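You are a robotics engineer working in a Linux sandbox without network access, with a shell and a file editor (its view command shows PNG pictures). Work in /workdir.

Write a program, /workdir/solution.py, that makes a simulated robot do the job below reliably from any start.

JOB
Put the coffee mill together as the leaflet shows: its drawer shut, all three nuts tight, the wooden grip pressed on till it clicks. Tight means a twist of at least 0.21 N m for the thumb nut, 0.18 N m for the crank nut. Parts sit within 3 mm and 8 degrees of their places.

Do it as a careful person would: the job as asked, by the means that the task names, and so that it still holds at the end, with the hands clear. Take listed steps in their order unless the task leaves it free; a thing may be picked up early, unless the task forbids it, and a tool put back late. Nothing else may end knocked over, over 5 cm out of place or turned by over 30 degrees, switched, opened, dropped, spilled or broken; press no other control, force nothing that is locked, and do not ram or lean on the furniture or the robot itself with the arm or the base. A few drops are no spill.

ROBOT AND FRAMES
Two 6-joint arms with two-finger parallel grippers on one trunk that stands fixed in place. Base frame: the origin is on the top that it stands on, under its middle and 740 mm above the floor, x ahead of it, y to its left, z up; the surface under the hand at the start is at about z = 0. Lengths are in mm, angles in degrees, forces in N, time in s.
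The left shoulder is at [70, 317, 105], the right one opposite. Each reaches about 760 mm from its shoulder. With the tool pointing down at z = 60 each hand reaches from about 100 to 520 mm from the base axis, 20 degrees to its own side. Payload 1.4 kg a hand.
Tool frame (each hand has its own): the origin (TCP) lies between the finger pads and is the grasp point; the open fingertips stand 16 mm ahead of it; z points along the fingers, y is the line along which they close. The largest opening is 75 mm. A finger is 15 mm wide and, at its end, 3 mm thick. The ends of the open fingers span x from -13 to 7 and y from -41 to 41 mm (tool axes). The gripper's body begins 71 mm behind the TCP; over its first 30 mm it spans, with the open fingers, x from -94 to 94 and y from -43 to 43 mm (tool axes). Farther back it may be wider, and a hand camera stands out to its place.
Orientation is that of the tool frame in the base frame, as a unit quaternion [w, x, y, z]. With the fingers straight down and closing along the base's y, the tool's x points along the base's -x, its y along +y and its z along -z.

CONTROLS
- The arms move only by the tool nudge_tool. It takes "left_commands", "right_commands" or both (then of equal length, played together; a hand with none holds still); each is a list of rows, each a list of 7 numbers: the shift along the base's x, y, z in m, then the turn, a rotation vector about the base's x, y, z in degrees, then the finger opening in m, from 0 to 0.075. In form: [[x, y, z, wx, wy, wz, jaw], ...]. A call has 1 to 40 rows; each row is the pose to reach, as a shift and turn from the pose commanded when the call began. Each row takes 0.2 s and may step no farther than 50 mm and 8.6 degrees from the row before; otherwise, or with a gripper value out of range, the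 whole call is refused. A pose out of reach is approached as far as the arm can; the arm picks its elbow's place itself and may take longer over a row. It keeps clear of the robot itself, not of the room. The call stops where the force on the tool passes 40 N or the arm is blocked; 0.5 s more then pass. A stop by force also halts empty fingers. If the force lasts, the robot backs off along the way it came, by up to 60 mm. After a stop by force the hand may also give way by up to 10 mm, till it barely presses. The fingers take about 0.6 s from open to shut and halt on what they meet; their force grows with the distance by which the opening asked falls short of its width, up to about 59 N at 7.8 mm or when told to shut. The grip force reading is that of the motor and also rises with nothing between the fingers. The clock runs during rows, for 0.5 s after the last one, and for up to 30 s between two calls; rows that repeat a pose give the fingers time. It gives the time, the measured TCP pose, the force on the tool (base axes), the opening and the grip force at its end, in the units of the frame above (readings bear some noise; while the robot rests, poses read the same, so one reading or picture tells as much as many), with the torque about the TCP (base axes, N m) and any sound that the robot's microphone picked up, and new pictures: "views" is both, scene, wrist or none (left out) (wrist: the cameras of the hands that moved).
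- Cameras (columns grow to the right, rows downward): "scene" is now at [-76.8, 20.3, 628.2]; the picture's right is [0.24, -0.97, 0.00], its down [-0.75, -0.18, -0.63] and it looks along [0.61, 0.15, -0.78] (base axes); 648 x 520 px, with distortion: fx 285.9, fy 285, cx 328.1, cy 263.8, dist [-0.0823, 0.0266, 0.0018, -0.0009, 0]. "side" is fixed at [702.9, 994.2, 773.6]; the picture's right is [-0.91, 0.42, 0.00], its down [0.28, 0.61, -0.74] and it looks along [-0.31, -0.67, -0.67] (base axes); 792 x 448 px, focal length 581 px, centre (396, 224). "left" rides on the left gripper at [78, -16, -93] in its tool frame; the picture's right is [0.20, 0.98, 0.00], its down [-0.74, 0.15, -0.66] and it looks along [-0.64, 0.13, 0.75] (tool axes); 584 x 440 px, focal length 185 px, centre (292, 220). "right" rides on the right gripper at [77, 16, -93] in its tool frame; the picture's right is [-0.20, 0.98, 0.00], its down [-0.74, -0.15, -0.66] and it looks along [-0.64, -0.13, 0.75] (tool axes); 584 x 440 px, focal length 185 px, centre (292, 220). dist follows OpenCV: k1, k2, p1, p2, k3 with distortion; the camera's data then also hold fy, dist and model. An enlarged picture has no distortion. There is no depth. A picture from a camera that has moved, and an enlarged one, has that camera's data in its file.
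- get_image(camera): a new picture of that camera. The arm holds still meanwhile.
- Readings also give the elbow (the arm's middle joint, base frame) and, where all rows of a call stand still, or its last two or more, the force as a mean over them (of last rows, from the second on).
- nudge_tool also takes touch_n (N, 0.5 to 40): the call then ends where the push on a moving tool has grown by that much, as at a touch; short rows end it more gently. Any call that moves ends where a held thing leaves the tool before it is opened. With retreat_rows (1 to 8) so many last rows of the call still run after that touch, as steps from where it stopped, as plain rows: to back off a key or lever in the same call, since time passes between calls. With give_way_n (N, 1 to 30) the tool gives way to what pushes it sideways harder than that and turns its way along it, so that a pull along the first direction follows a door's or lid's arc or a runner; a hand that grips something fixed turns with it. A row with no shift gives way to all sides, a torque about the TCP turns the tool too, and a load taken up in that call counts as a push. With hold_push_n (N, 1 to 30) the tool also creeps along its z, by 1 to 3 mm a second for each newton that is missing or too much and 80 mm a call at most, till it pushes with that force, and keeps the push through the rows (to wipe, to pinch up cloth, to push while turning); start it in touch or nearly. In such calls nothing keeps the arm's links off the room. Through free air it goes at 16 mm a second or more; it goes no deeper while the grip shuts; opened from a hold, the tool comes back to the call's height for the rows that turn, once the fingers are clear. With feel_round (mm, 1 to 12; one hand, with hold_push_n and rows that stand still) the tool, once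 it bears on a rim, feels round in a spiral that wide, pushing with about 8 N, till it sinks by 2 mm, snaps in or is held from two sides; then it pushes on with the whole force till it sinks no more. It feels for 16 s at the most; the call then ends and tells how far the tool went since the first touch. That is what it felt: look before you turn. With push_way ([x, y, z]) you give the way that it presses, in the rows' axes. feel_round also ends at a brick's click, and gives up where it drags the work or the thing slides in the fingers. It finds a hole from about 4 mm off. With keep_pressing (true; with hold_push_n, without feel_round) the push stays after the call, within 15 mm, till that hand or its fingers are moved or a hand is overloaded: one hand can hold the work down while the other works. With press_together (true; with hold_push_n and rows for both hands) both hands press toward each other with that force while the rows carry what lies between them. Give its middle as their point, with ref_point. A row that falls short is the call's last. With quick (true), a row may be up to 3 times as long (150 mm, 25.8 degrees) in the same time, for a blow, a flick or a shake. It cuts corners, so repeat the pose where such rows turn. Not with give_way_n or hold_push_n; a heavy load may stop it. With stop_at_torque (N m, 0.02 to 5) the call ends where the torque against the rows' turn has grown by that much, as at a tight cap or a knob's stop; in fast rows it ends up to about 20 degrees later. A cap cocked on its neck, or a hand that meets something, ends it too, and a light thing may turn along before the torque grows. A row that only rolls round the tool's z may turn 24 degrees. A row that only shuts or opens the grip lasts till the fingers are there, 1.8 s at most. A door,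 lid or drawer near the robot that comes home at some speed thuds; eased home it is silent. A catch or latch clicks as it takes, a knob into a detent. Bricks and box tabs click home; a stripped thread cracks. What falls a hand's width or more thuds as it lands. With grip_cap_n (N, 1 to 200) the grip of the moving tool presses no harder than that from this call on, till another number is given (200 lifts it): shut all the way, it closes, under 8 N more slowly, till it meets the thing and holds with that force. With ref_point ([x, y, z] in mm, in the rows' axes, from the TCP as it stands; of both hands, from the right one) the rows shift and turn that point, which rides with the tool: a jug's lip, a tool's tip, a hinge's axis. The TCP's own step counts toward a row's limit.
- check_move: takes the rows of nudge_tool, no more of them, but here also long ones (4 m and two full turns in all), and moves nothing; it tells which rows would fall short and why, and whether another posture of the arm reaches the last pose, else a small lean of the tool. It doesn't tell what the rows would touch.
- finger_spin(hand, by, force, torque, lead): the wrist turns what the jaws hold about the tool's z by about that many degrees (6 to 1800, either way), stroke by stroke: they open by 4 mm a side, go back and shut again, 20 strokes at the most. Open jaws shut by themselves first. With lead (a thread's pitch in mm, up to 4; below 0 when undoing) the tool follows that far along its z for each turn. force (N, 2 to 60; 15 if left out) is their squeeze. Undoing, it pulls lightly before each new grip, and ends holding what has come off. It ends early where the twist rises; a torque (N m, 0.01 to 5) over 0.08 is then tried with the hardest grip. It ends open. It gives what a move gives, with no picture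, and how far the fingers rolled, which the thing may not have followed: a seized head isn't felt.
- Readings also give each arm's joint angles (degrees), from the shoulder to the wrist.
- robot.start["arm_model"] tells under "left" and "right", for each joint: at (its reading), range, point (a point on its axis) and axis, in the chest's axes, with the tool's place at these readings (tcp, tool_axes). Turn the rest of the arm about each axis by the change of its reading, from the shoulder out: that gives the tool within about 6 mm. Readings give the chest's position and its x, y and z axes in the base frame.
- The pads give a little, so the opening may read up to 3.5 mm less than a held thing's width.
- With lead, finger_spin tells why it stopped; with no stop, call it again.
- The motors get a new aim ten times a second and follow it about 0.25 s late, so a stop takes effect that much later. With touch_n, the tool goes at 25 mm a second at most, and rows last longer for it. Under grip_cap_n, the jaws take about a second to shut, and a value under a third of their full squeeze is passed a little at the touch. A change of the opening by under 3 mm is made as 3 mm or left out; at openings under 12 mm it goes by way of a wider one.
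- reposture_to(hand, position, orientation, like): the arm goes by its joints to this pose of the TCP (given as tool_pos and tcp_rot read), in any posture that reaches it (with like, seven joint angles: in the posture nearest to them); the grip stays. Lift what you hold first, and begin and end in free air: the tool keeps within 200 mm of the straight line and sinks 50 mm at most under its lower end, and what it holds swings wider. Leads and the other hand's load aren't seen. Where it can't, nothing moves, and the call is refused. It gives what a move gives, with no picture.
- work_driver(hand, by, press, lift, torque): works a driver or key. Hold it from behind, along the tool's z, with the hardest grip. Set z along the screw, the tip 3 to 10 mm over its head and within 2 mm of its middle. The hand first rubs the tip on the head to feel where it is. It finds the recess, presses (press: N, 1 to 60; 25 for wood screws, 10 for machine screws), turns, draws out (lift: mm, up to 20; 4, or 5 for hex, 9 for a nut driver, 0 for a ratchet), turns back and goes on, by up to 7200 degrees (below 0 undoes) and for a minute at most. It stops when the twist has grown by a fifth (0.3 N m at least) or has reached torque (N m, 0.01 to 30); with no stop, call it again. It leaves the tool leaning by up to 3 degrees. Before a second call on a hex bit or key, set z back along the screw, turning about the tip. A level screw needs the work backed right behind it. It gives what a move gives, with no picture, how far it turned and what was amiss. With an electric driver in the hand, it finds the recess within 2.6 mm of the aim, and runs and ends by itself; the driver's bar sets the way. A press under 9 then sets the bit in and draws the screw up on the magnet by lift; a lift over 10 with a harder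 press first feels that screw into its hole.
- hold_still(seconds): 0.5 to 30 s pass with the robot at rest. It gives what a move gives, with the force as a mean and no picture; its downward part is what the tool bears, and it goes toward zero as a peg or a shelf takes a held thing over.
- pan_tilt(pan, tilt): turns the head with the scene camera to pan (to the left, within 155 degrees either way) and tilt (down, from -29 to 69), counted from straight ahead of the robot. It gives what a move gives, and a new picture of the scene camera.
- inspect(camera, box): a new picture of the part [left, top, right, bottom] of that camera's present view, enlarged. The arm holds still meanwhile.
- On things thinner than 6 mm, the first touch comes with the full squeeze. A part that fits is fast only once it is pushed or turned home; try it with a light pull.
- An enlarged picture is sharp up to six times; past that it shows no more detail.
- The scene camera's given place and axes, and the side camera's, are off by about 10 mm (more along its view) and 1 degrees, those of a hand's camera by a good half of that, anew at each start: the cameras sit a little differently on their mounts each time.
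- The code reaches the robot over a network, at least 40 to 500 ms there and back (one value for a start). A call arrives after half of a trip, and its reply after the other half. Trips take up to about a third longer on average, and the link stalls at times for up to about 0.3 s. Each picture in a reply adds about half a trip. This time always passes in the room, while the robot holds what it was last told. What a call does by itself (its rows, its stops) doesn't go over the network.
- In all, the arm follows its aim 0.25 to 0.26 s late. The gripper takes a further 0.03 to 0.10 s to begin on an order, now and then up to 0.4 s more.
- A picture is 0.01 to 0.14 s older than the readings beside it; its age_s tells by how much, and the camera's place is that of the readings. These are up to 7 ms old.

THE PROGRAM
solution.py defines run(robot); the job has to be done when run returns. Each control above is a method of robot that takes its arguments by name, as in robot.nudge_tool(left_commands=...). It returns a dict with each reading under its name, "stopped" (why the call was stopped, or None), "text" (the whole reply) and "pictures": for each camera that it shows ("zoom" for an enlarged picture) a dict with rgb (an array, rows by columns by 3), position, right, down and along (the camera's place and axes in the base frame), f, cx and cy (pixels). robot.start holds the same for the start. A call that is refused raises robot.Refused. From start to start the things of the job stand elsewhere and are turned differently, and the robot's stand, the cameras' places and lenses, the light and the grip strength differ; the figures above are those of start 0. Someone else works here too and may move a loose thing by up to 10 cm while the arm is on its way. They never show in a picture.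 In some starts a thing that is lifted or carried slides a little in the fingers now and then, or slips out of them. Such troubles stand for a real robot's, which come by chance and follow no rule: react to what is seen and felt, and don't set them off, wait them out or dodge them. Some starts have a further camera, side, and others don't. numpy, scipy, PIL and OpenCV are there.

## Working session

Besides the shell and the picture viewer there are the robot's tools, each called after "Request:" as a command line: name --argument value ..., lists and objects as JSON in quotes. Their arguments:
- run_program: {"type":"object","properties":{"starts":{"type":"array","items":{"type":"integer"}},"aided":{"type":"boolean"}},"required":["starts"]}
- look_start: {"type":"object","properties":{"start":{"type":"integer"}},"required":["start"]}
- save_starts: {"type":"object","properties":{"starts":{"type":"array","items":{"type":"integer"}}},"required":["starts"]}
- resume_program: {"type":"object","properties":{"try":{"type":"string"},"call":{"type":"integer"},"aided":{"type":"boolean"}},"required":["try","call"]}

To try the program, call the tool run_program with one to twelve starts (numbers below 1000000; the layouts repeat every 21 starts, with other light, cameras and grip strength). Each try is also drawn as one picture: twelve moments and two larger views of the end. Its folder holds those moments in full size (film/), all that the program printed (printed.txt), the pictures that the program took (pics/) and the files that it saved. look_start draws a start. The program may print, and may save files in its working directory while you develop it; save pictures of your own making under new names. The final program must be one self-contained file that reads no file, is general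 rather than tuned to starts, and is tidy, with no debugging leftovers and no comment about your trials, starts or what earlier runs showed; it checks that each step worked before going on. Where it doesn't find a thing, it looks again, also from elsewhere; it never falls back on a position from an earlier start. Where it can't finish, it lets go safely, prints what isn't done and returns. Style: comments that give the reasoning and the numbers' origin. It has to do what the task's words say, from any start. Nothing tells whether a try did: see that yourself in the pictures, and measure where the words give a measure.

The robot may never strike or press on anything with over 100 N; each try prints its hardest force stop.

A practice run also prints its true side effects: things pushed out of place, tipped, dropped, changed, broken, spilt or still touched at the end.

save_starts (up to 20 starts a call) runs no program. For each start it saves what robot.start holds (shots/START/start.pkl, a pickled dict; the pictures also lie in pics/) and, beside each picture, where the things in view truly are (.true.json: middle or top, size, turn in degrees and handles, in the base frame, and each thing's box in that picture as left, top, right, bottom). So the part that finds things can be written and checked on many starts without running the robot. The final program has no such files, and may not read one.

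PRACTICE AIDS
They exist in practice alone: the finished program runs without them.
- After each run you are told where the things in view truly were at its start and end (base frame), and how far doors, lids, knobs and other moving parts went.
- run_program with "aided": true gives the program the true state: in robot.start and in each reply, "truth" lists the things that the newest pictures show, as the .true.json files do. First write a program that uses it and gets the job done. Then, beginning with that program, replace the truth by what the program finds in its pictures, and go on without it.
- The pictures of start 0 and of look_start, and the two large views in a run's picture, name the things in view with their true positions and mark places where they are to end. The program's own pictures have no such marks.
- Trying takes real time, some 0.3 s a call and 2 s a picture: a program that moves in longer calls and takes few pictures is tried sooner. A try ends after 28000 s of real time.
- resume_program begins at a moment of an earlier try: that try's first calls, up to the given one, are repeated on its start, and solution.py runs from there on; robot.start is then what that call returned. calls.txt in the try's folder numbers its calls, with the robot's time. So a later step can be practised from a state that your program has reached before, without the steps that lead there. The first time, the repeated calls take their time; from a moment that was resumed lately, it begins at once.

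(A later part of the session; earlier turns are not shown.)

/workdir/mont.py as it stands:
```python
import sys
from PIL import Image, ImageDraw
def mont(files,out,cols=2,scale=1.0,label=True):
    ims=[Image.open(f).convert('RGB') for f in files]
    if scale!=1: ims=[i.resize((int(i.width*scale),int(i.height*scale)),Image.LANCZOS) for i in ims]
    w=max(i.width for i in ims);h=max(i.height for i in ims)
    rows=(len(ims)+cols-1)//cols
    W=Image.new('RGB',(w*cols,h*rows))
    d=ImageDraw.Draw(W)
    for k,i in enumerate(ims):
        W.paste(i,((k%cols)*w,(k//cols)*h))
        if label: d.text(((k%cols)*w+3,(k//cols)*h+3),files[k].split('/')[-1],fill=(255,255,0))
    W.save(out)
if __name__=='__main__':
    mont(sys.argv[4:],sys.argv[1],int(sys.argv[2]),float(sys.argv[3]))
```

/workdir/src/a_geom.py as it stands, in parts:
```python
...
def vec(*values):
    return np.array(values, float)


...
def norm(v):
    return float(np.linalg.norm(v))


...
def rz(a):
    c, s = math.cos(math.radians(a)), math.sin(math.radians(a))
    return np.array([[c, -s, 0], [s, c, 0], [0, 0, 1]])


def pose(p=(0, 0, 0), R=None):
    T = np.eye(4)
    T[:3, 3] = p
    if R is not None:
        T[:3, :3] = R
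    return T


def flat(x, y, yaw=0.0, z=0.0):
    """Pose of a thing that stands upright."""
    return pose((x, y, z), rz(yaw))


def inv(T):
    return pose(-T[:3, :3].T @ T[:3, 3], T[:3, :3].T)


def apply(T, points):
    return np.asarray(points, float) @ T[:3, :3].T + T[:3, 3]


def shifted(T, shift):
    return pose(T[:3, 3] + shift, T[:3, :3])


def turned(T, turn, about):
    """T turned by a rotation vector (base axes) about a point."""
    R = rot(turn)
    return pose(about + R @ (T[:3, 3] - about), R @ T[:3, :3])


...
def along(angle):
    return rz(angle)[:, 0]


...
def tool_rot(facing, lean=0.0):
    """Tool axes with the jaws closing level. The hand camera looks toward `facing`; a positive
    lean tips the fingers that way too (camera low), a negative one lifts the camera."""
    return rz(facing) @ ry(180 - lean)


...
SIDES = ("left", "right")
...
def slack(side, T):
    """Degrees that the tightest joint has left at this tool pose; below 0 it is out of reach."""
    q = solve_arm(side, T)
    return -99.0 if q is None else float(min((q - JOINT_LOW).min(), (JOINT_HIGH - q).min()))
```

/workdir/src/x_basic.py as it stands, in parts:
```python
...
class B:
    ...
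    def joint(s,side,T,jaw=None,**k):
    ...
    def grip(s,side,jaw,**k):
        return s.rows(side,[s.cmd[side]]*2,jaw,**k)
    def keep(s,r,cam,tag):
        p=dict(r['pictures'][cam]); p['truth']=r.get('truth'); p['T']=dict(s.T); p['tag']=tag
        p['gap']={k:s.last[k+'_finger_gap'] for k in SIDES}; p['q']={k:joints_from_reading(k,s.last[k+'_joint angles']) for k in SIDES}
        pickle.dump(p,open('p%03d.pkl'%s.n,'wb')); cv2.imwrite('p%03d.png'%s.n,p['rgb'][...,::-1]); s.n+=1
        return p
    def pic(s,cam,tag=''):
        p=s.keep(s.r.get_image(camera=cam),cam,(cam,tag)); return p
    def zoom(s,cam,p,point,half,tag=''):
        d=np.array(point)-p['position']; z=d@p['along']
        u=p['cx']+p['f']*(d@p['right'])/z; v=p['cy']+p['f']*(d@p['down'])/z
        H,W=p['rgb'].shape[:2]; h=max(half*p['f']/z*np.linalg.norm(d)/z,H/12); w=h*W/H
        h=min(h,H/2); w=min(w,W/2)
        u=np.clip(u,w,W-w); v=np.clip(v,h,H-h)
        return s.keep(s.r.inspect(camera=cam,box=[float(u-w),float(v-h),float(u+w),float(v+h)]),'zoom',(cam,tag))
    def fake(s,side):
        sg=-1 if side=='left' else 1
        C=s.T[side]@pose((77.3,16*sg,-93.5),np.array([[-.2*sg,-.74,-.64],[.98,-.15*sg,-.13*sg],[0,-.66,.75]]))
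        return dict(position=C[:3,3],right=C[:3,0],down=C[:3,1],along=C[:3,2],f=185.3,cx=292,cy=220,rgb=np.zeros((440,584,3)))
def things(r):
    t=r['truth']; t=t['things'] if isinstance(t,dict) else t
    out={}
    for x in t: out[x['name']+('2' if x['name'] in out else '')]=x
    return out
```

```bash
cd /workdir; python3 mont.py tmp/a.png 3 0.9 runs/004_start3/p00[0-8].png; du -sh runs; df -h /workdir | tail -1
```

```text
103M	runs
/dev/vda        252G  1.6G   80G   2% /
```

View /workdir/tmp/a.png

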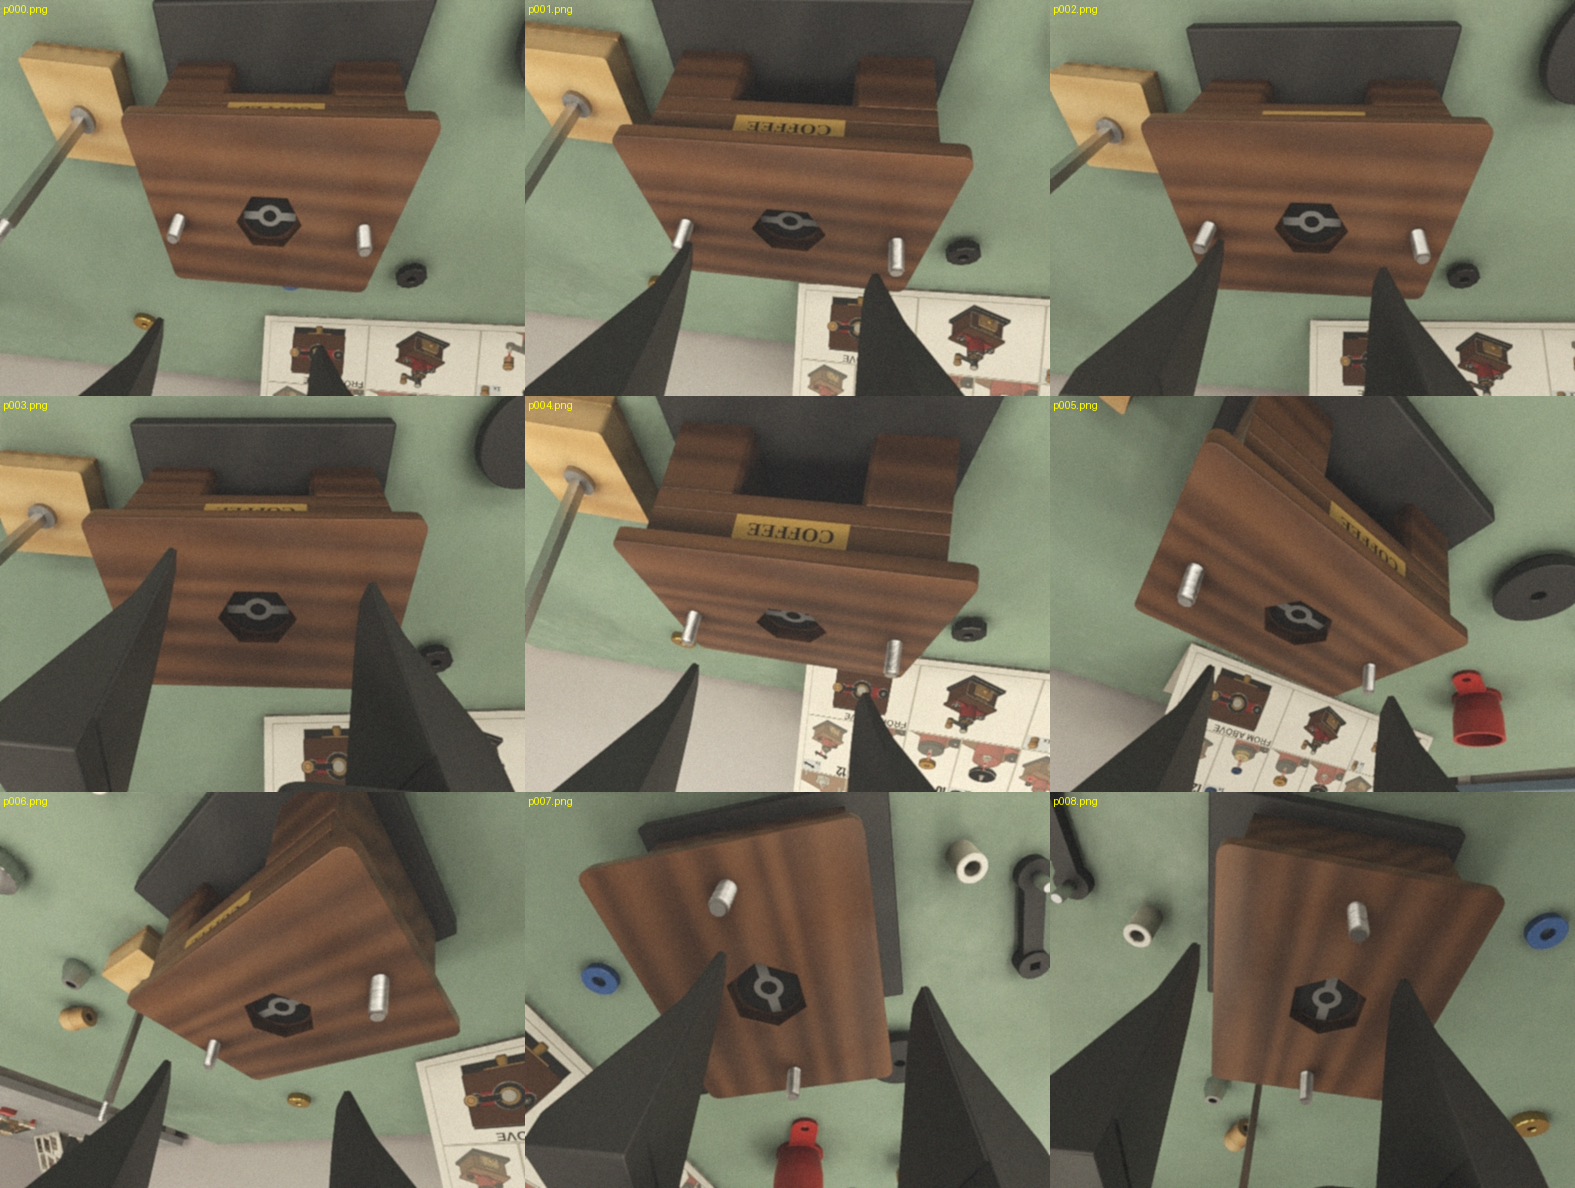

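```bash
cd /workdir; cat > tmp/e2.py <<'EOF'
def run(robot):
    b=B(robot); th=things(robot.start)
    b.joint('left',pose((250,560,200),tool_rot(54,25)))
    p=b.pic('scene'); th.update(things({'truth':p['truth']}))
    for n,t in th.items():
        b.zoom('scene',p,t['centre'],max(t['size'])*0.6,n)
    # the two hands look at one another
    b.joint('left',pose((230,170,210),tool_rot(-40,25)))
    Tr=pose((215,-60,160),tool_rot(0,0))
    b.joint('right',pose((300,-200,160),tool_rot(0,0)))
    b.joint('right',Tr)
    for face,jaw in ((0,75),(0,0),(0,30),(45,30),(90,30),(135,30),(170,75),(170,0)):
        b.joint('right',pose(Tr[:3,3],tool_rot(face,0)),jaw=jaw)
        b.grip('right',jaw)
        if face==0 and jaw==75: b.joint('left',pose((225,140,200),tool_rot(-75,40)))
        b.zoom('left',b.fake('left'),apply(b.T['right'],(-30,0,-40)),85,('hand',face,jaw))
        b.zoom('scene',p,apply(b.T['right'],(-10,0,-60)),100,('hand',face,jaw))
    for jaw in (75,60,45,30,15,0):
        b.grip('right',jaw); b.grip('left',jaw)
        for side in SIDES: b.keep(robot.inspect(camera=side,box=[190,150,420,323]),'zoom',(side,'self',jaw))
EOF
cat src/a_geom.py src/x_basic.py tmp/e2.py > solution.py; python3 - <<'EOF'
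import sys; sys.path.insert(0,'/workdir/src')
from a_geom import *
print(slack('left',pose((250,560,200),tool_rot(54,25))),slack('left',pose((230,170,210),tool_rot(-40,25))),slack('left',pose((225,140,200),tool_rot(-75,40))))
for f in (0,45,90,135,170): print(slack('right',pose((215,-60,160),tool_rot(f,0))))
EOF
```

```text
18.263780980330026 11.061546697862696 21.13380056482491
0.8651979951388
0.07497710895748355
0.3522715604206894
1.29223718882389
1.6318761783955438
```

Request:
run_program --starts '[7]' --aided true

```text
start 7: the program ran to its end; ended at 59 s after 78 calls; force stops 0; side effects: none; picture: runs/005_start7/film.png
truly, at the start (base frame, mm): mill case middle [395.0, 175.0, 55.0], turned -140.0 degrees; grounds drawer middle [643.0, 490.0, 22.0], turned 24.0 degrees; outer burr middle [370.0, 315.0, 11.0], turned -133.0 degrees; steel spindle middle [317.0, 53.0, 81.0], turned -150.0 degrees; thrust washer middle [271.0, 246.0, 4.0], turned -33.0 degrees; cone burr middle [506.0, 77.0, 11.0], turned -84.0 degrees; spindle sleeve middle [202.0, 64.0, 14.0], turned -77.0 degrees; red hopper middle [537.0, 348.0, 29.0], turned -162.0 degrees; hopper cover middle [375.0, 437.0, 8.0], turned -72.0 degrees; notched grind ring middle [165.0, -76.0, 6.0], turned -120.0 degrees; lock ring middle [297.0, -57.0, 4.0], turned -68.0 degrees; crank arm middle [194.0, 274.0, 14.0], turned 57.0 degrees; thumb nut middle [429.0, -144.0, 8.0], turned 15.0 degrees; thumb nut middle [276.0, 357.0, 8.0], turned 168.0 degrees; crank nut middle [181.0, 142.0, 10.0], turned -148.0 degrees; wooden crank grip middle [442.0, 54.0, 13.0], turned 138.0 degrees
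truly, at the end (base frame, mm): mill case middle [395.0, 175.0, 55.0], turned -140.0 degrees; grounds drawer middle [643.0, 490.0, 22.0], turned 24.0 degrees; outer burr middle [370.0, 315.0, 11.0], turned -133.0 degrees; steel spindle middle [317.0, 53.0, 81.0], turned -150.0 degrees; thrust washer middle [271.0, 246.0, 4.0], turned -33.0 degrees; cone burr middle [506.0, 77.0, 11.0], turned -84.0 degrees; spindle sleeve middle [202.0, 64.0, 14.0], turned -77.0 degrees; red hopper middle [537.0, 348.0, 29.0], turned -162.0 degrees; hopper cover middle [375.0, 437.0, 8.0], turned -72.0 degrees; notched grind ring middle [165.0, -76.0, 6.0], turned -120.0 degrees; lock ring middle [297.0, -57.0, 4.0], turned -68.0 degrees; crank arm middle [194.0, 274.0, 14.0], turned 57.0 degrees; thumb nut middle [429.0, -144.0, 8.0], turned 15.0 degrees; thumb nut middle [276.0, 357.0, 8.0], turned 168.0 degrees; crank nut middle [181.0, 142.0, 10.0], turned -148.0 degrees; wooden crank grip middle [442.0, 54.0, 13.0], turned 138.0 degrees
```

```bash
cd /workdir; python3 - <<'EOF'
import pickle,glob
for f in sorted(glob.glob('runs/005_start7/p0*.pkl')):
    p=pickle.load(open(f,'rb')); print(f[-7:-4],p['tag'],round(p['f']),end='; ')
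EOF
```

```text
000 ('scene', '') 368; 001 ('scene', 'mill case') 2053; 002 ('scene', 'grounds drawer') 2085; 003 ('scene', 'outer burr') 2172; 004 ('scene', 'steel spindle') 2008; 005 ('scene', 'thrust washer') 2181; 006 ('scene', 'cone burr') 2168; 007 ('scene', 'spindle sleeve') 2174; 008 ('scene', 'red hopper') 2138; 009 ('scene', 'hopper cover') 2135; 010 ('scene', 'notched grind ring') 2109; 011 ('scene', 'lock ring') 2154; 012 ('scene', 'crank arm') 2166; 013 ('scene', 'thumb nut') 2112; 014 ('scene', 'thumb nut2') 2157; 015 ('scene', 'crank nut') 2174; 016 ('scene', 'wooden crank grip') 2176; 017 ('left', ('hand', 0, 75)) 780; 018 ('scene', ('hand', 0, 75)) 1146; 019 ('left', ('hand', 0, 0)) 782; 020 ('scene', ('hand', 0, 0)) 1146; 021 ('left', ('hand', 0, 30)) 781; 022 ('scene', ('hand', 0, 30)) 1146; 023 ('left', ('hand', 45, 30)) 725; 024 ('scene', ('hand', 45, 30)) 1153; 025 ('left', ('hand', 90, 30)) 675; 026 ('scene', ('hand', 90, 30)) 1149; 027 ('left', ('hand', 135, 30)) 660; 028 ('scene', ('hand', 135, 30)) 1134; 029 ('left', ('hand', 170, 75)) 678; 030 ('scene', ('hand', 170, 75)) 1122; 031 ('left', ('hand', 170, 0)) 678; 032 ('scene', ('hand', 170, 0)) 1121; 033 ('left', 'self', 75) 471; 034 ('right', 'self', 75) 471; 035 ('left', 'self', 60) 471; 036 ('right', 'self', 60) 471; 037 ('left', 'self', 45) 471; 038 ('right', 'self', 45) 471; 039 ('left', 'self', 30) 471; 040 ('right', 'self', 30) 471; 041 ('left', 'self', 15) 471; 042 ('right', 'self', 15) 471; 043 ('left', 'self', 0) 471; 044 ('right', 'self', 0) 471; 
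```

```bash
cd /workdir; python3 mont.py tmp/a.png 3 0.85 runs/005_start7/p0{17,19,23,25,29,31}.png; python3 mont.py tmp/b.png 3 0.85 runs/005_start7/p0{02,08,12,03,04,16}.png
```

```text
(no output)
```

View /workdir/tmp/a.png

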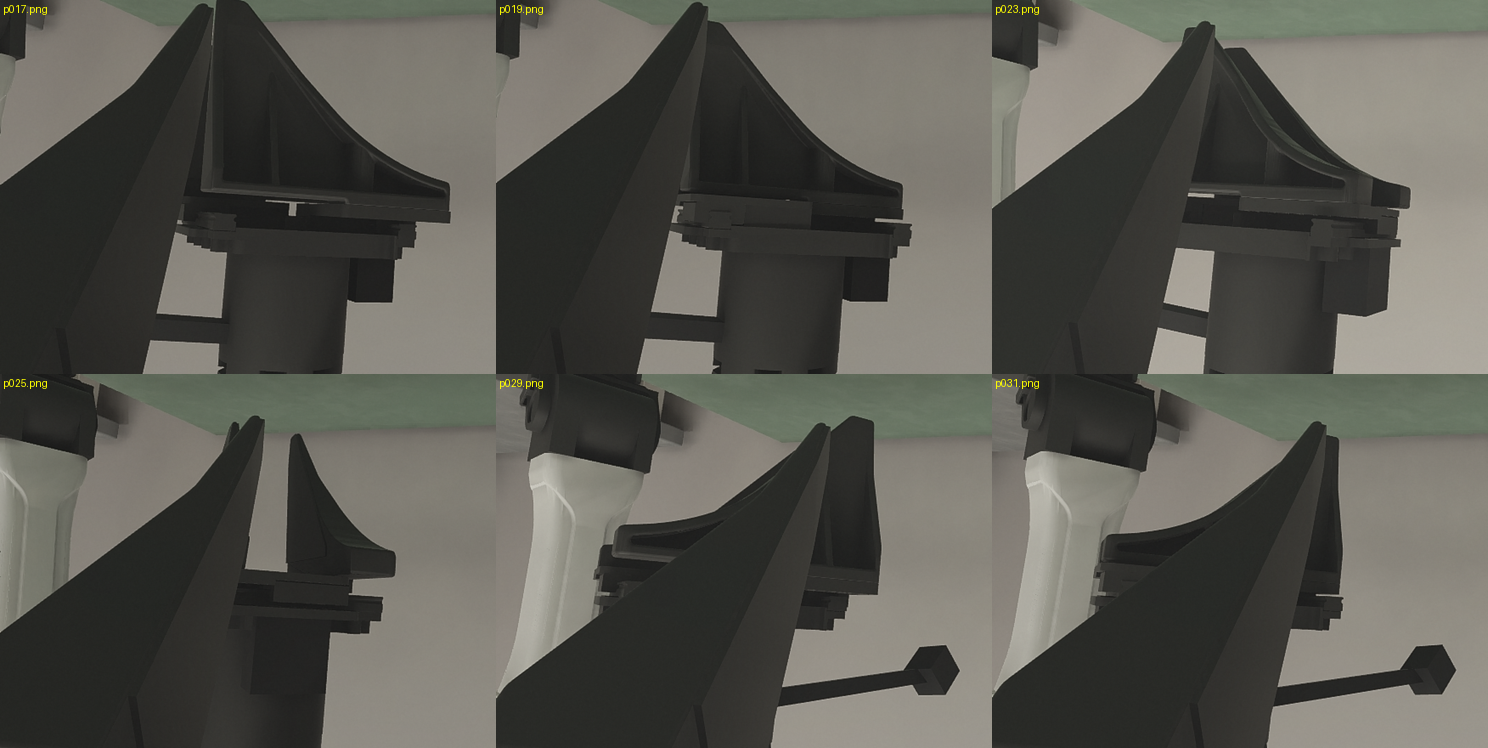

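View /workdir/tmp/b.png

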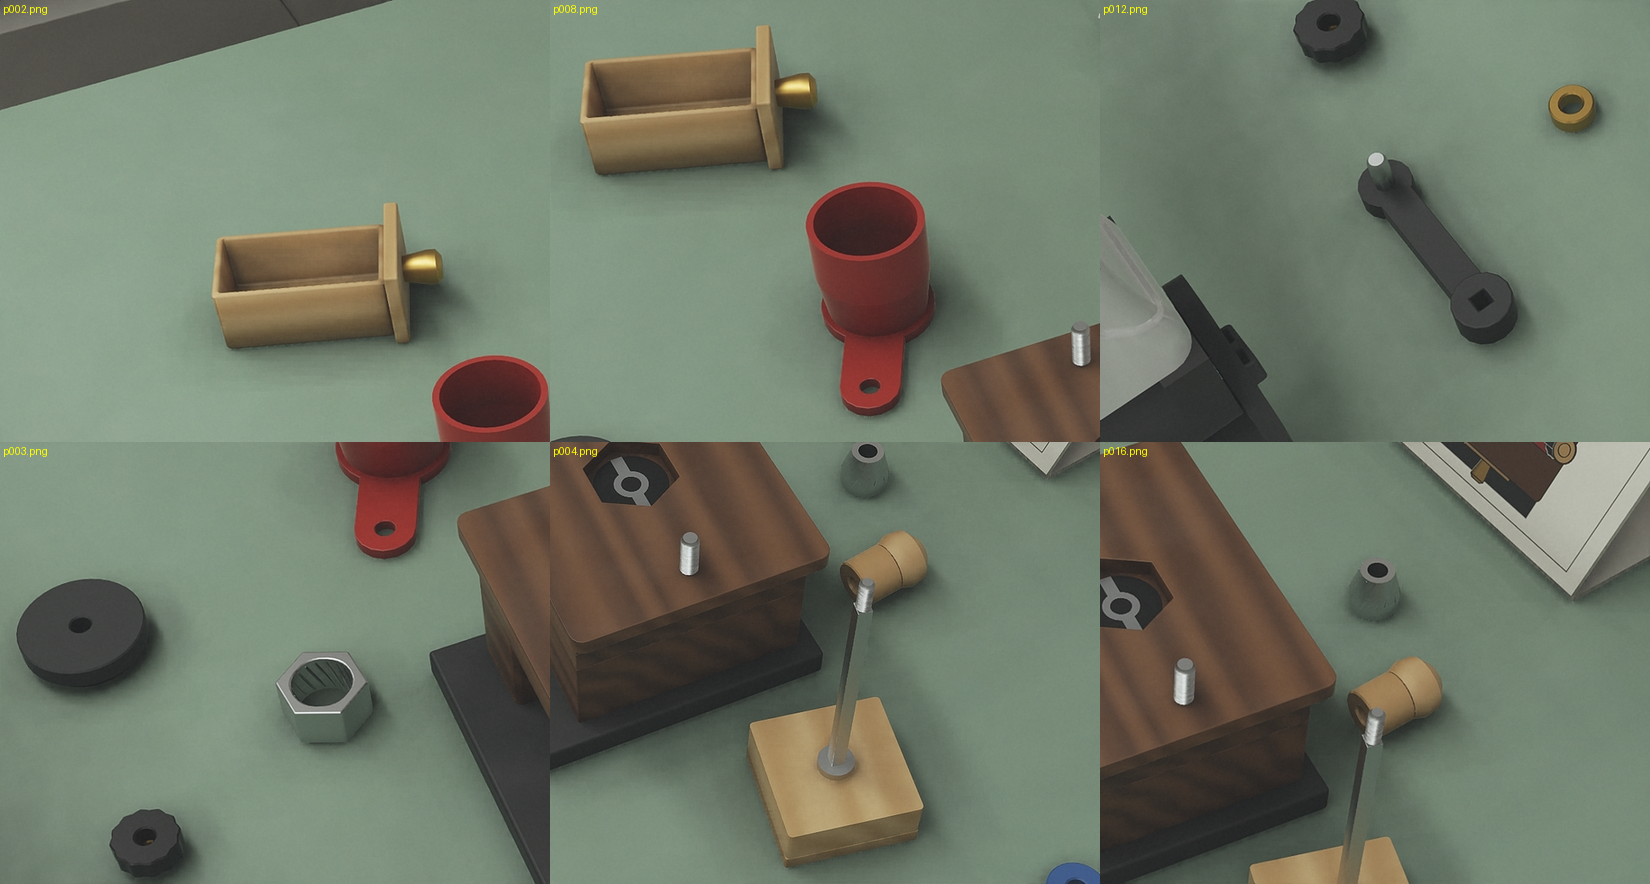

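```bash
cd /workdir; cat > src/b_mesh.py <<'EOF'


# --------------------------------------------------------------------------------------
# Meshes, for drawing a thing's edges into a picture and for telling what hides what.
# --------------------------------------------------------------------------------------

class Mesh:
    """Triangles, each with the name of its paint, and the edges between them."""

    def __init__(self, points, faces, paints, edges=None):
        self.points, self.faces, self.paints = np.asarray(points, float), np.asarray(faces), np.asarray(paints)
        a, b, c = self.points[self.faces].transpose(1, 0, 2)
        normals = np.cross(b - a, c - a)
        self.areas = np.linalg.norm(normals, axis=1) / 2
        self.normals = normals / (2 * self.areas[:, None] + 1e-12)
        self.edges = self._find_edges() if edges is None else edges      # two ends, two faces
        left, right = self.edges[:, 2], self.edges[:, 3]
        # A bend of over 28 degrees, or a change of paint, shows as a line from any side.
        self.creased = (((self.normals[left] * self.normals[right]).sum(1) < 0.88)
                        | (self.paints[left] != self.paints[right]))

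    def _find_edges(self):
        owner = {}
        for k, (a, b, c) in enumerate(self.faces.tolist()):
            owner.update({(a, b): k, (b, c): k, (c, a): k})
        return np.array([(a, b, k, owner[b, a]) for (a, b), k in owner.items() if a < b and (b, a) in owner])

    def __add__(self, other):
        n, m = len(self.points), len(self.faces)
        return Mesh(np.vstack([self.points, other.points]), np.vstack([self.faces, other.faces + n]),
                    np.concatenate([self.paints, other.paints]), np.vstack([self.edges, other.edges + (n, n, m, m)]))

    def at(self, T):
        return Mesh(apply(T, self.points), self.faces, self.paints, self.edges)


def join(meshes):
    return sum(meshes[1:], meshes[0])


def loft(loops, paint, hollow=False):
    """Skin over anticlockwise loops of equally many points, from the bottom up. A hollow body's
    loops go up outside and down inside; any other gets a cap at each end."""
    loops = np.asarray(loops, float)
    count, n = loops.shape[:2]
    paints = [paint] * (count + 1) if isinstance(paint, str) else list(paint)
    i, j = np.arange(n), (np.arange(n) + 1) % n
    points, faces, colours = list(loops.reshape(-1, 3)), [], []
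    for k in range(count if hollow else count - 1):
        low, high = k * n, (k + 1) % count * n
        faces += [np.c_[low + i, low + j, high + j], np.c_[low + i, high + j, high + i]]
        colours += [paints[k]] * (2 * n)
    if not hollow:
        points += [loops[0].mean(0), loops[-1].mean(0)]
        top = (count - 1) * n
        faces += [np.c_[j, i, np.full(n, count * n)], np.c_[top + i, top + j, np.full(n, count * n + 1)]]
        colours += [paints[0]] * n + [paints[count - 2]] * n
    return Mesh(points, np.vstack(faces), colours)


def level(outline, z):
    return np.c_[outline, np.full(len(outline), float(z))]


def circle(radius, n=36):
    a = np.arange(n) * 2 * np.pi / n
    # The corners stand out by as much as the sides fall short, so the mean radius is true.
    return np.c_[np.cos(a), np.sin(a)] * radius * (1 + (np.pi / n) ** 2 / 3)


def polygon(flats, sides, n=36, first=0.0):
    """A regular polygon, given across its flats, drawn with n points; a corner lies at `first`."""
    a = np.radians(first) + np.arange(n) * 2 * np.pi / n
    off = (a - np.radians(first)) % (2 * np.pi / sides) - np.pi / sides
    return np.c_[np.cos(a), np.sin(a)] * (flats / 2 / np.cos(off))[:, None]


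def rounded(width, depth, radius, per_corner=5):
    corners = ((1, 1), (-1, 1), (-1, -1), (1, -1))
    return np.array([vec(sx * (width / 2 - radius), sy * (depth / 2 - radius)) + radius * along(90 * k + a)[:2]
                     for k, (sx, sy) in enumerate(corners) for a in np.linspace(0, 90, per_corner)])


def lathe(profile, paint, hollow=True, n=36):
    """A turned part from (radius, height) pairs."""
    return loft([level(circle(r, n), z) for r, z in profile], paint, hollow)


def prism(outline, low, high, paint):
    return loft([level(outline, low), level(outline, high)], paint)


def cuboid(x0, x1, y0, y1, z0, z1, paint):
    return prism(np.array([(x0, y0), (x1, y0), (x1, y1), (x0, y1)], float), z0, z1, paint)
EOF
cat > src/d_vision.py <<'EOF'


# --------------------------------------------------------------------------------------
# Pictures, and fitting a mesh to the edges in them.
# --------------------------------------------------------------------------------------

class View:
    """An undistorted picture with its camera's pose (axes: right, down, along)."""

    def __init__(self, picture, camera=None):
        self.rgb = np.ascontiguousarray(picture["rgb"])
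        self.f, self.centre = float(picture["f"]), vec(picture["cx"], picture["cy"]) - 0.5
        self.size = vec(*self.rgb.shape[1::-1])
        self.camera = camera_pose(picture) if camera is None else camera
        self.hiders = []            # meshes in the camera's own frame, such as the fingers
        # The root lifts the faint edges between dark faces; the blur takes the grain out.
        self.smooth = cv2.GaussianBlur(np.sqrt(self.rgb.astype(np.float32) + 8) * 16, (0, 0), 0.9)
        self._grain = {}

    def local(self, points):
        return (np.asarray(points, float) - self.camera[:3, 3]) @ self.camera[:3, :3]

    def pixels(self, local):
        return local[..., :2] / np.maximum(local[..., 2:], 1e-3) * self.f + self.centre

    def project(self, points):
        return self.pixels(self.local(points))

    def inside(self, pixels, margin=2):
        return ((pixels > margin) & (pixels < self.size - 1 - margin)).all(-1)

    def rays(self, pixels):
        d = (np.asarray(pixels, float) - self.centre) / self.f
        return np.concatenate([d, np.ones(d.shape[:-1] + (1,))], -1) @ self.camera[:3, :3].T

    def on_level(self, pixels, z):
        """Where the lines of sight through these pixels meet the height z."""
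        d, eye = self.rays(pixels), self.camera[:3, 3]
        return eye + d * ((z - eye[2]) / np.minimum(d[..., 2:], -1e-3))

    def sample(self, pixels, image=None):
        at = np.asarray(pixels, np.float32)
        grid = at.reshape(len(at), -1, 2)
        image = self.smooth if image is None else image
        values = cv2.remap(image, grid, None, cv2.INTER_LINEAR, borderMode=cv2.BORDER_REPLICATE)
        return values.reshape(at.shape[:-1] + image.shape[2:])

    def grain(self, shrink):
        """Edge directions (as doubled angles, so their sense doesn't count), each weighted from
        0 for a plain face to 1 for a clear edge, in the picture made `shrink` times smaller."""
        if shrink not in self._grain:
            image = cv2.GaussianBlur(self.smooth, (0, 0), 0.5 * shrink)[::shrink, ::shrink]
            gx, gy = (cv2.Sobel(image, cv2.CV_32F, *d, scale=1 / 8) for d in ((1, 0), (0, 1)))
            xx, yy, xy = (gx * gx).sum(2), (gy * gy).sum(2), (gx * gy).sum(2)
            full = xx + yy + 16.0 * shrink ** 0.5
            self._grain[shrink] = np.dstack([(xx - yy) / full, 2 * xy / full])
        return self._grain[shrink]


def camera_pose(picture):
    u, _, vt = np.linalg.svd(np.column_stack([picture["right"], picture["down"], picture["along"]]))
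    return pose(picture["position"], u @ vt)


def hidden(local_points, solids, tolerance=0.6):
    """Which points lie behind a face of these (points, faces) pairs, all in the camera's frame."""
    found = np.zeros(len(local_points), bool)
    if not len(local_points):
        return found
    distance = np.linalg.norm(local_points, axis=1)
    rays = (local_points / distance[:, None]).astype(np.float32)
    for points, faces in solids:
        a, b, c = points[faces].transpose(1, 0, 2)
        walls = np.stack([np.cross(a, b), np.cross(b, c), np.cross(c, a)])
        volume = (walls[0] * c).sum(1)
        walls, volume = walls[:, volume < -1e-6].astype(np.float32), volume[volume < -1e-6]
        i, k = np.nonzero((rays @ walls[0].T <= 0) & (rays @ walls[1].T <= 0) & (rays @ walls[2].T <= 0))
        reach = volume[k] / np.minimum((walls[:, k].sum(0) * rays[i]).sum(1), -1e-9)
        found[i[reach < distance[i] - tolerance]] = True
    return found


def solids_in(view, mesh, T, others):
    placed = [(mesh, T)] + list(others)
    return [(view.local(apply(P, m.points)), m.faces) for m, P in placed] + [(m.points, m.faces) for m in view.hiders]


def outline(view, mesh, T, others=(), count=350):
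    """Points spread evenly along the mesh's visible edges: (edge number, share of its length)."""
    local = view.local(apply(T, mesh.points))
    eye = apply(inv(T), view.camera[:3, 3])
    front = ((eye - mesh.points[mesh.faces[:, 0]]) * mesh.normals).sum(1) > 0
    a, b, left, right = mesh.edges.T
    drawn = (front[left] != front[right]) | (mesh.creased & front[left])
    drawn = np.nonzero(drawn & (local[a, 2] > 12) & (local[b, 2] > 12))[0]
    if not len(drawn):
        return drawn, np.zeros(0)
    at = view.pixels(local)
    ends = np.cumsum(np.minimum(np.linalg.norm(at[a[drawn]] - at[b[drawn]], axis=1), 900) + 1e-9)
    marks = np.arange(0.5, ends[-1], max(2.0, ends[-1] / (3 * count)))
    k = np.searchsorted(ends, marks)
    share = 1 - (ends[k] - marks) / np.diff(ends, prepend=0)[k]
    edge = drawn[k]
    points = local[a[edge]] + share[:, None] * (local[b[edge]] - local[a[edge]])
    keep = np.nonzero(view.inside(view.pixels(points), 4))[0]
    keep = keep[np.linspace(0, len(keep) - 1, min(len(keep), 2 * count)).astype(int)]
    keep = keep[~hidden(points[keep], solids_in(view, mesh, T, others))]
    return edge[keep], share[keep]


def edge_points(mesh, edge, share):
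    """The points themselves and their edges' directions, in the mesh's frame."""
    a, b = mesh.points[mesh.edges[edge, 0]], mesh.points[mesh.edges[edge, 1]]
    return a + share[:, None] * (b - a), (b - a) / (np.linalg.norm(b - a, axis=1, keepdims=True) + 1e-12)


def drawn_at(view, T, points, directions):
    """Where edge points fall in the picture, and the unit normals of their edges there."""
    at = view.project(apply(T, points))
    run = view.project(apply(T, points + 0.1 * directions)) - at
    run /= np.linalg.norm(run, axis=1, keepdims=True) + 1e-12
    return at, np.c_[-run[:, 1], run[:, 0]]


def nearest_edges(view, at, normals, reach):
    """For each point, the offset along its normal to the likeliest edge within reach (pixels),
    and how clear that edge is, from 0 to 1."""
    steps = np.arange(-math.ceil(reach) - 2, math.ceil(reach) + 2.01, 0.5)
    run = np.c_[normals[:, 1], -normals[:, 0]]
    line = at[:, None] + steps[None, :, None] * normals[:, None]
    profile = sum(view.sample(line + s * run[:, None]) for s in (-2.0, 0.0, 2.0)) / 3
    slope = np.linalg.norm(profile[:, 4:] - profile[:, :-4], axis=2) / 2
    before, here, after = slope[:, :-2], slope[:, 1:-1], slope[:, 2:]
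    offsets = steps[3:-3]
    clear = here ** 2 / (here ** 2 + 3.0 ** 2)
    worth = np.where((here >= before) & (here > after), clear * np.exp(-0.5 * (offsets / (0.6 * reach)) ** 2), 0)
    i, k = np.arange(len(at)), worth.argmax(1)
    fine = 0.25 * (before - after)[i, k] / np.minimum((before - 2 * here + after)[i, k], -1e-6)
    return offsets[k] + np.clip(fine, -0.25, 0.25), np.where(worth[i, k] > 0, clear[i, k], 0)


def best_shifts(view, at, normals, reach, shrink, count=1):
    """The shifts of the whole outline, within reach (pixels), that lay it best on the edges."""
    grain = view.grain(shrink)
    r = int(reach / shrink) + 1
    spots = np.round(at / shrink).astype(int)
    low, high = spots.min(0), spots.max(0) + 1
    template = np.zeros((high[1] - low[1], high[0] - low[0], 2), np.float32)
    np.add.at(template, (spots[:, 1] - low[1], spots[:, 0] - low[0]),
              np.c_[normals[:, 0] ** 2 - normals[:, 1] ** 2, 2 * normals[:, 0] * normals[:, 1]])
    padded = np.pad(grain, ((r + 1, r + 1), (r + 1, r + 1), (0, 0)))
    window = padded[low[1] + 1:high[1] + 2 * r + 1, low[0] + 1:high[0] + 2 * r + 1]
    score = cv2.matchTemplate(np.ascontiguousarray(window), template, cv2.TM_CCORR) / len(at)
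    y, x = np.mgrid[-r:r + 1, -r:r + 1]
    score *= 1 - 0.15 * (x * x + y * y) / r ** 2
    peaks = np.argwhere(score == ndimage.maximum_filter(score, 5))
    peaks = peaks[np.argsort(-score[peaks[:, 0], peaks[:, 1]])[:count]]
    return [(float(score[j, i]), vec(i - r, j - r) * shrink) for j, i in peaks]


def spread(shift, turn, axes=None):
    """Covariance of a pose's error (shift, then turn) from standard deviations along given axes."""
    A = np.kron(np.eye(2), np.eye(3) if axes is None else axes[:3, :3])
    return A @ np.diag(np.r_[np.broadcast_to(shift, 3), np.broadcast_to(turn, 3)] ** 2 + 1e-8) @ A.T


def stepped(T, step, pivot):
    """T after a step (shift, turn about the pivot) in base axes."""
    return shifted(turned(T, step[3:], pivot), step[:3])


def motion_rows(view, world, pivot):
    """How the pixels of these points move with each of a step's six numbers."""
    local = view.local(world)
    dx = np.c_[np.ones(len(local)), np.zeros(len(local)), -local[:, 0] / local[:, 2]]
    dy = np.c_[np.zeros(len(local)), np.ones(len(local)), -local[:, 1] / local[:, 2]]
    d = np.stack([dx, dy], 1) @ view.camera[:3, :3].T * (view.f / local[:, 2])[:, None, None]
    return np.concatenate([d, np.cross((world - pivot)[:, None], d) * np.pi / 180], 2)


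class Fit:
    """A fitted pose: its covariance, and the share of the outline that lies on real edges."""

    def __init__(self, T, cover=0.0, count=0, covariance=None, step=None, strain=0.0):
        self.T, self.cover, self.count, self.covariance = T, cover, count, covariance
        self.step, self.strain = np.zeros(6) if step is None else step, strain

    @property
    def p(self):
        return self.T[:3, 3]


def refine(views, mesh, T0, prior, pivot, others=(), step=None, reaches=(7, 5, 3.5, 2.5, 2), count=350):
    """Gauss-Newton on the distances between the drawn and the seen edges, held toward T0 by the prior."""
    step = np.zeros(6) if step is None else step.copy()
    stiffness = np.linalg.inv(prior)
    fit = Fit(T0)
    for round_, reach in enumerate(reaches):
        T = stepped(T0, step, pivot)
        if round_ in (0, 2):
            marks = [edge_points(mesh, *outline(view, mesh, T, others, count)) for view in views]
        rows, misses, clears = [], [], []
        for view, (points, directions) in zip(views, marks):
            if len(points):
                at, normals = drawn_at(view, T, points, directions)
                miss, clear = nearest_edges(view, at, normals, reach)
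                rows.append(np.einsum("nk,nkj->nj", normals, motion_rows(view, apply(T, points), pivot + step[:3])))
                misses.append(miss)
                clears.append(clear)
        if sum(map(len, misses)) < 12:
            return Fit(T)
        J, miss, clear = np.vstack(rows), np.concatenate(misses), np.concatenate(clears)
        change = np.zeros(6)
        for _ in range(4):
            left = miss - J @ change
            # Neighbouring points err alike, so all of them together count as 60 of 0.5 px each.
            weight = clear / (1 + (left / (0.3 * reach)) ** 2) ** 2 * min(1, 60 / len(miss)) / 0.5 ** 2
            information = J.T @ (J * weight[:, None]) + stiffness
            change = np.linalg.solve(information, J.T @ (weight * miss) - stiffness @ step)
        step += change
        cover = float(np.mean(clear * np.exp(-0.5 * ((miss - J @ change) / 1.2) ** 2)))
        fit = Fit(stepped(T0, step, pivot), cover, len(miss), np.linalg.inv(information), step,
                  float(np.sqrt(step @ stiffness @ step)))
    return fit


def locate(view, mesh, T0, prior, pivot=None, others=(), turns=(0,), tries=2, more_views=()):
    """Find a mesh near T0: slide its outline over the picture as far as the prior allows, at
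    each of the turns about its own axis, then refine the best places."""
    pivot = apply(T0, mesh.points.mean(0)) if pivot is None else pivot
    middle = apply(T0, (mesh.points.min(0) + mesh.points.max(0)) / 2)
    if view.local(middle)[2] < 15:
        return Fit(T0)
    G = motion_rows(view, middle[None], pivot)[0]
    scatter = G @ prior @ G.T + np.eye(2) * 0.01
    reach = min(3 * math.sqrt(np.linalg.eigvalsh(scatter)[1]) + 3, 300)
    starts = []
    for turn in turns:
        T = T0 @ pose(R=rz(turn))
        points, directions = edge_points(mesh, *outline(view, mesh, T, others, 200))
        if len(points) >= 12:
            at, normals = drawn_at(view, T, points, directions)
            shrink = int(np.clip(np.ptp(at, axis=0).max() / 70, 1, 4))
            starts += [(score, T, shift) for score, shift in best_shifts(view, at, normals, reach, shrink, tries)]
    starts.sort(key=lambda start: -start[0])
    fits = [refine([view, *more_views], mesh, T, prior, pivot, others, prior @ G.T @ np.linalg.solve(scatter, shift))
            for score, T, shift in starts[:tries] if score > 0.6 * starts[0][0]]
    return max(fits, key=lambda fit: fit.cover - 0.004 * fit.strain ** 2, default=Fit(T0))
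EOF
cat > dev.py <<'EOF'
import sys,pickle,glob,json,os
def load(*names):
    g={}
    for n in names:
        exec(compile(open(f'/workdir/src/{n}.py').read(),n,'exec'),g)
    return g
import numpy as np, cv2
np.set_printoptions(precision=2,suppress=True,linewidth=200)
def draw(g,view,items,scale=1,img=None,gain=1.0,count=900):
    im=cv2.resize(np.clip(view.rgb*gain,0,255).astype(np.uint8),None,fx=scale,fy=scale,interpolation=cv2.INTER_CUBIC) if img is None else img
    cols=[(0,255,0),(255,0,255),(0,255,255),(255,255,0),(255,128,0)]
    for k,(m,T) in enumerate(items):
        e,s=g['outline'](view,m,T,[x for j,x in enumerate(items) if j!=k],count)
        if not len(e): continue
        P,_=g['edge_points'](m,e,s); at=(view.project(g['apply'](T,P))+0.5)*scale-0.5
        at=np.round(at).astype(int); ok=(at[:,0]>=0)&(at[:,1]>=0)&(at[:,0]<im.shape[1])&(at[:,1]<im.shape[0]); at=at[ok]
        im[at[:,1],at[:,0]]=cols[k%5]
        if scale>1: im[np.minimum(at[:,1]+1,im.shape[0]-1),at[:,0]]=cols[k%5]
    return im
def grid(ims,cols,out='/workdir/tmp/a.png'):
    h=max(i.shape[0] for i in ims); w=max(i.shape[1] for i in ims); rows=(len(ims)+cols-1)//cols
    W=np.zeros((rows*h,cols*w,3),np.uint8)
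    for k,i in enumerate(ims): W[k//cols*h:k//cols*h+i.shape[0],k%cols*w:k%cols*w+i.shape[1]]=i
    cv2.imwrite(out,W[...,::-1])
def things(t):
    out={}
    for x in t: out[x['name']+('2' if x['name'] in out else '')]=x
    return out
EOF
cat > tmp/t.py <<'EOF'
from dev import *
g=load('a_geom','b_mesh','d_vision'); globals().update(g)
# top-down rectification of the case, in its own frame, at several heights
p=pickle.load(open('runs/005_start7/p001.pkl','rb')); v=View(p)
ims=[]
T=flat(395,175,-140)
m=join([cuboid(-78,78,-72,72,0,12,'a'),cuboid(-78,78,-52,72,86,92,'b')])
ims.append(draw(g,v,[(m,T)],2,gain=1.5))
grid(ims,1)
EOF
PYTHONPATH=. python3 tmp/t.py
```

```text
Traceback (most recent call last):
  File "/workdir/tmp/t.py", line 1, in <module>
    from dev import *
  File "/workdir/dev.py", line 7, in <module>
    import numpy as np, cv2
ModuleNotFoundError: No module named 'cv2'
```

View /workdir/tmp/a.png

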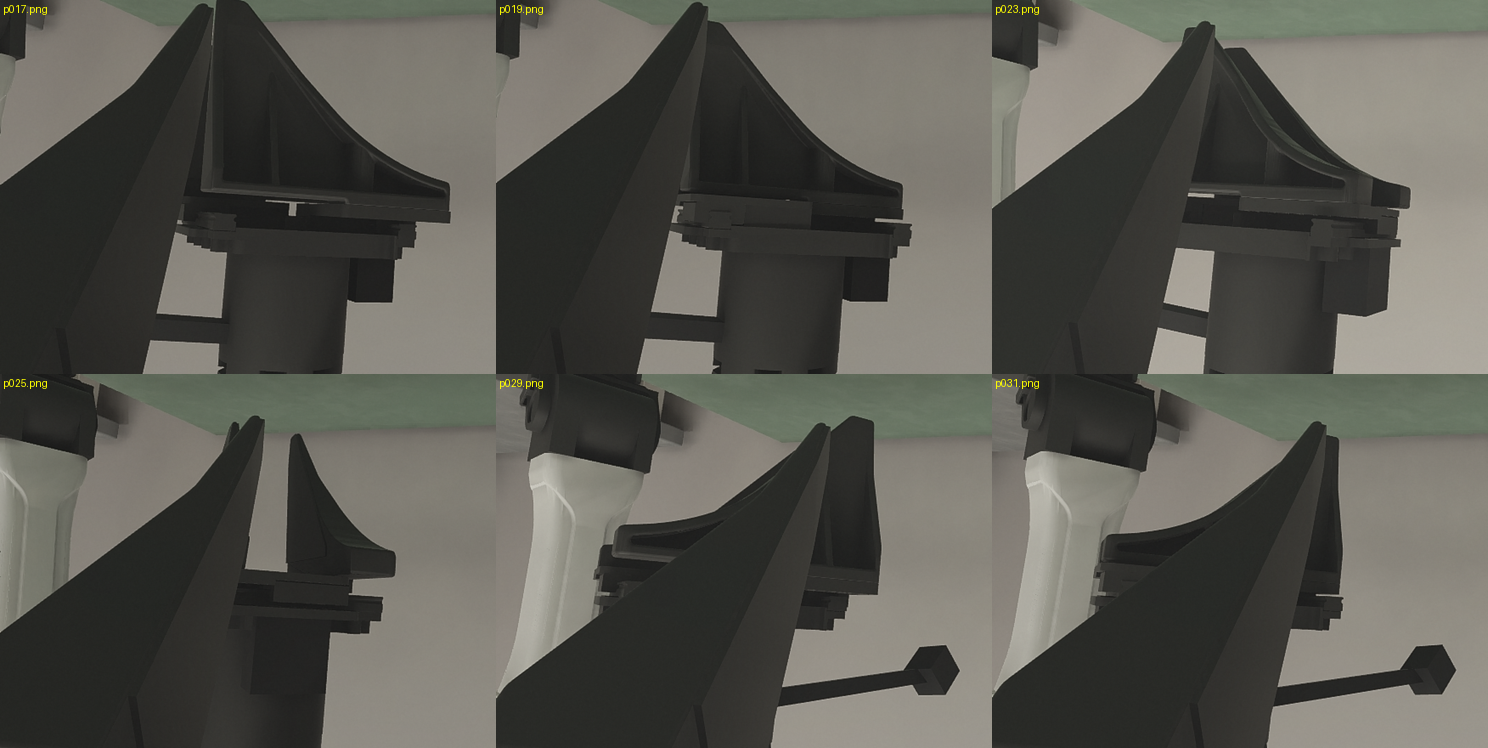

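```bash
cd /workdir; echo $PYTHONPATH; cat > py <<'EOF'
#!/bin/bash
cd /workdir; PYTHONPATH=$PYTHONPATH:/workdir OMP_NUM_THREADS=1 OPENBLAS_NUM_THREADS=1 exec python3 "$@"
EOF
chmod +x py; ./py tmp/t.py
```

```text
(no output)
```

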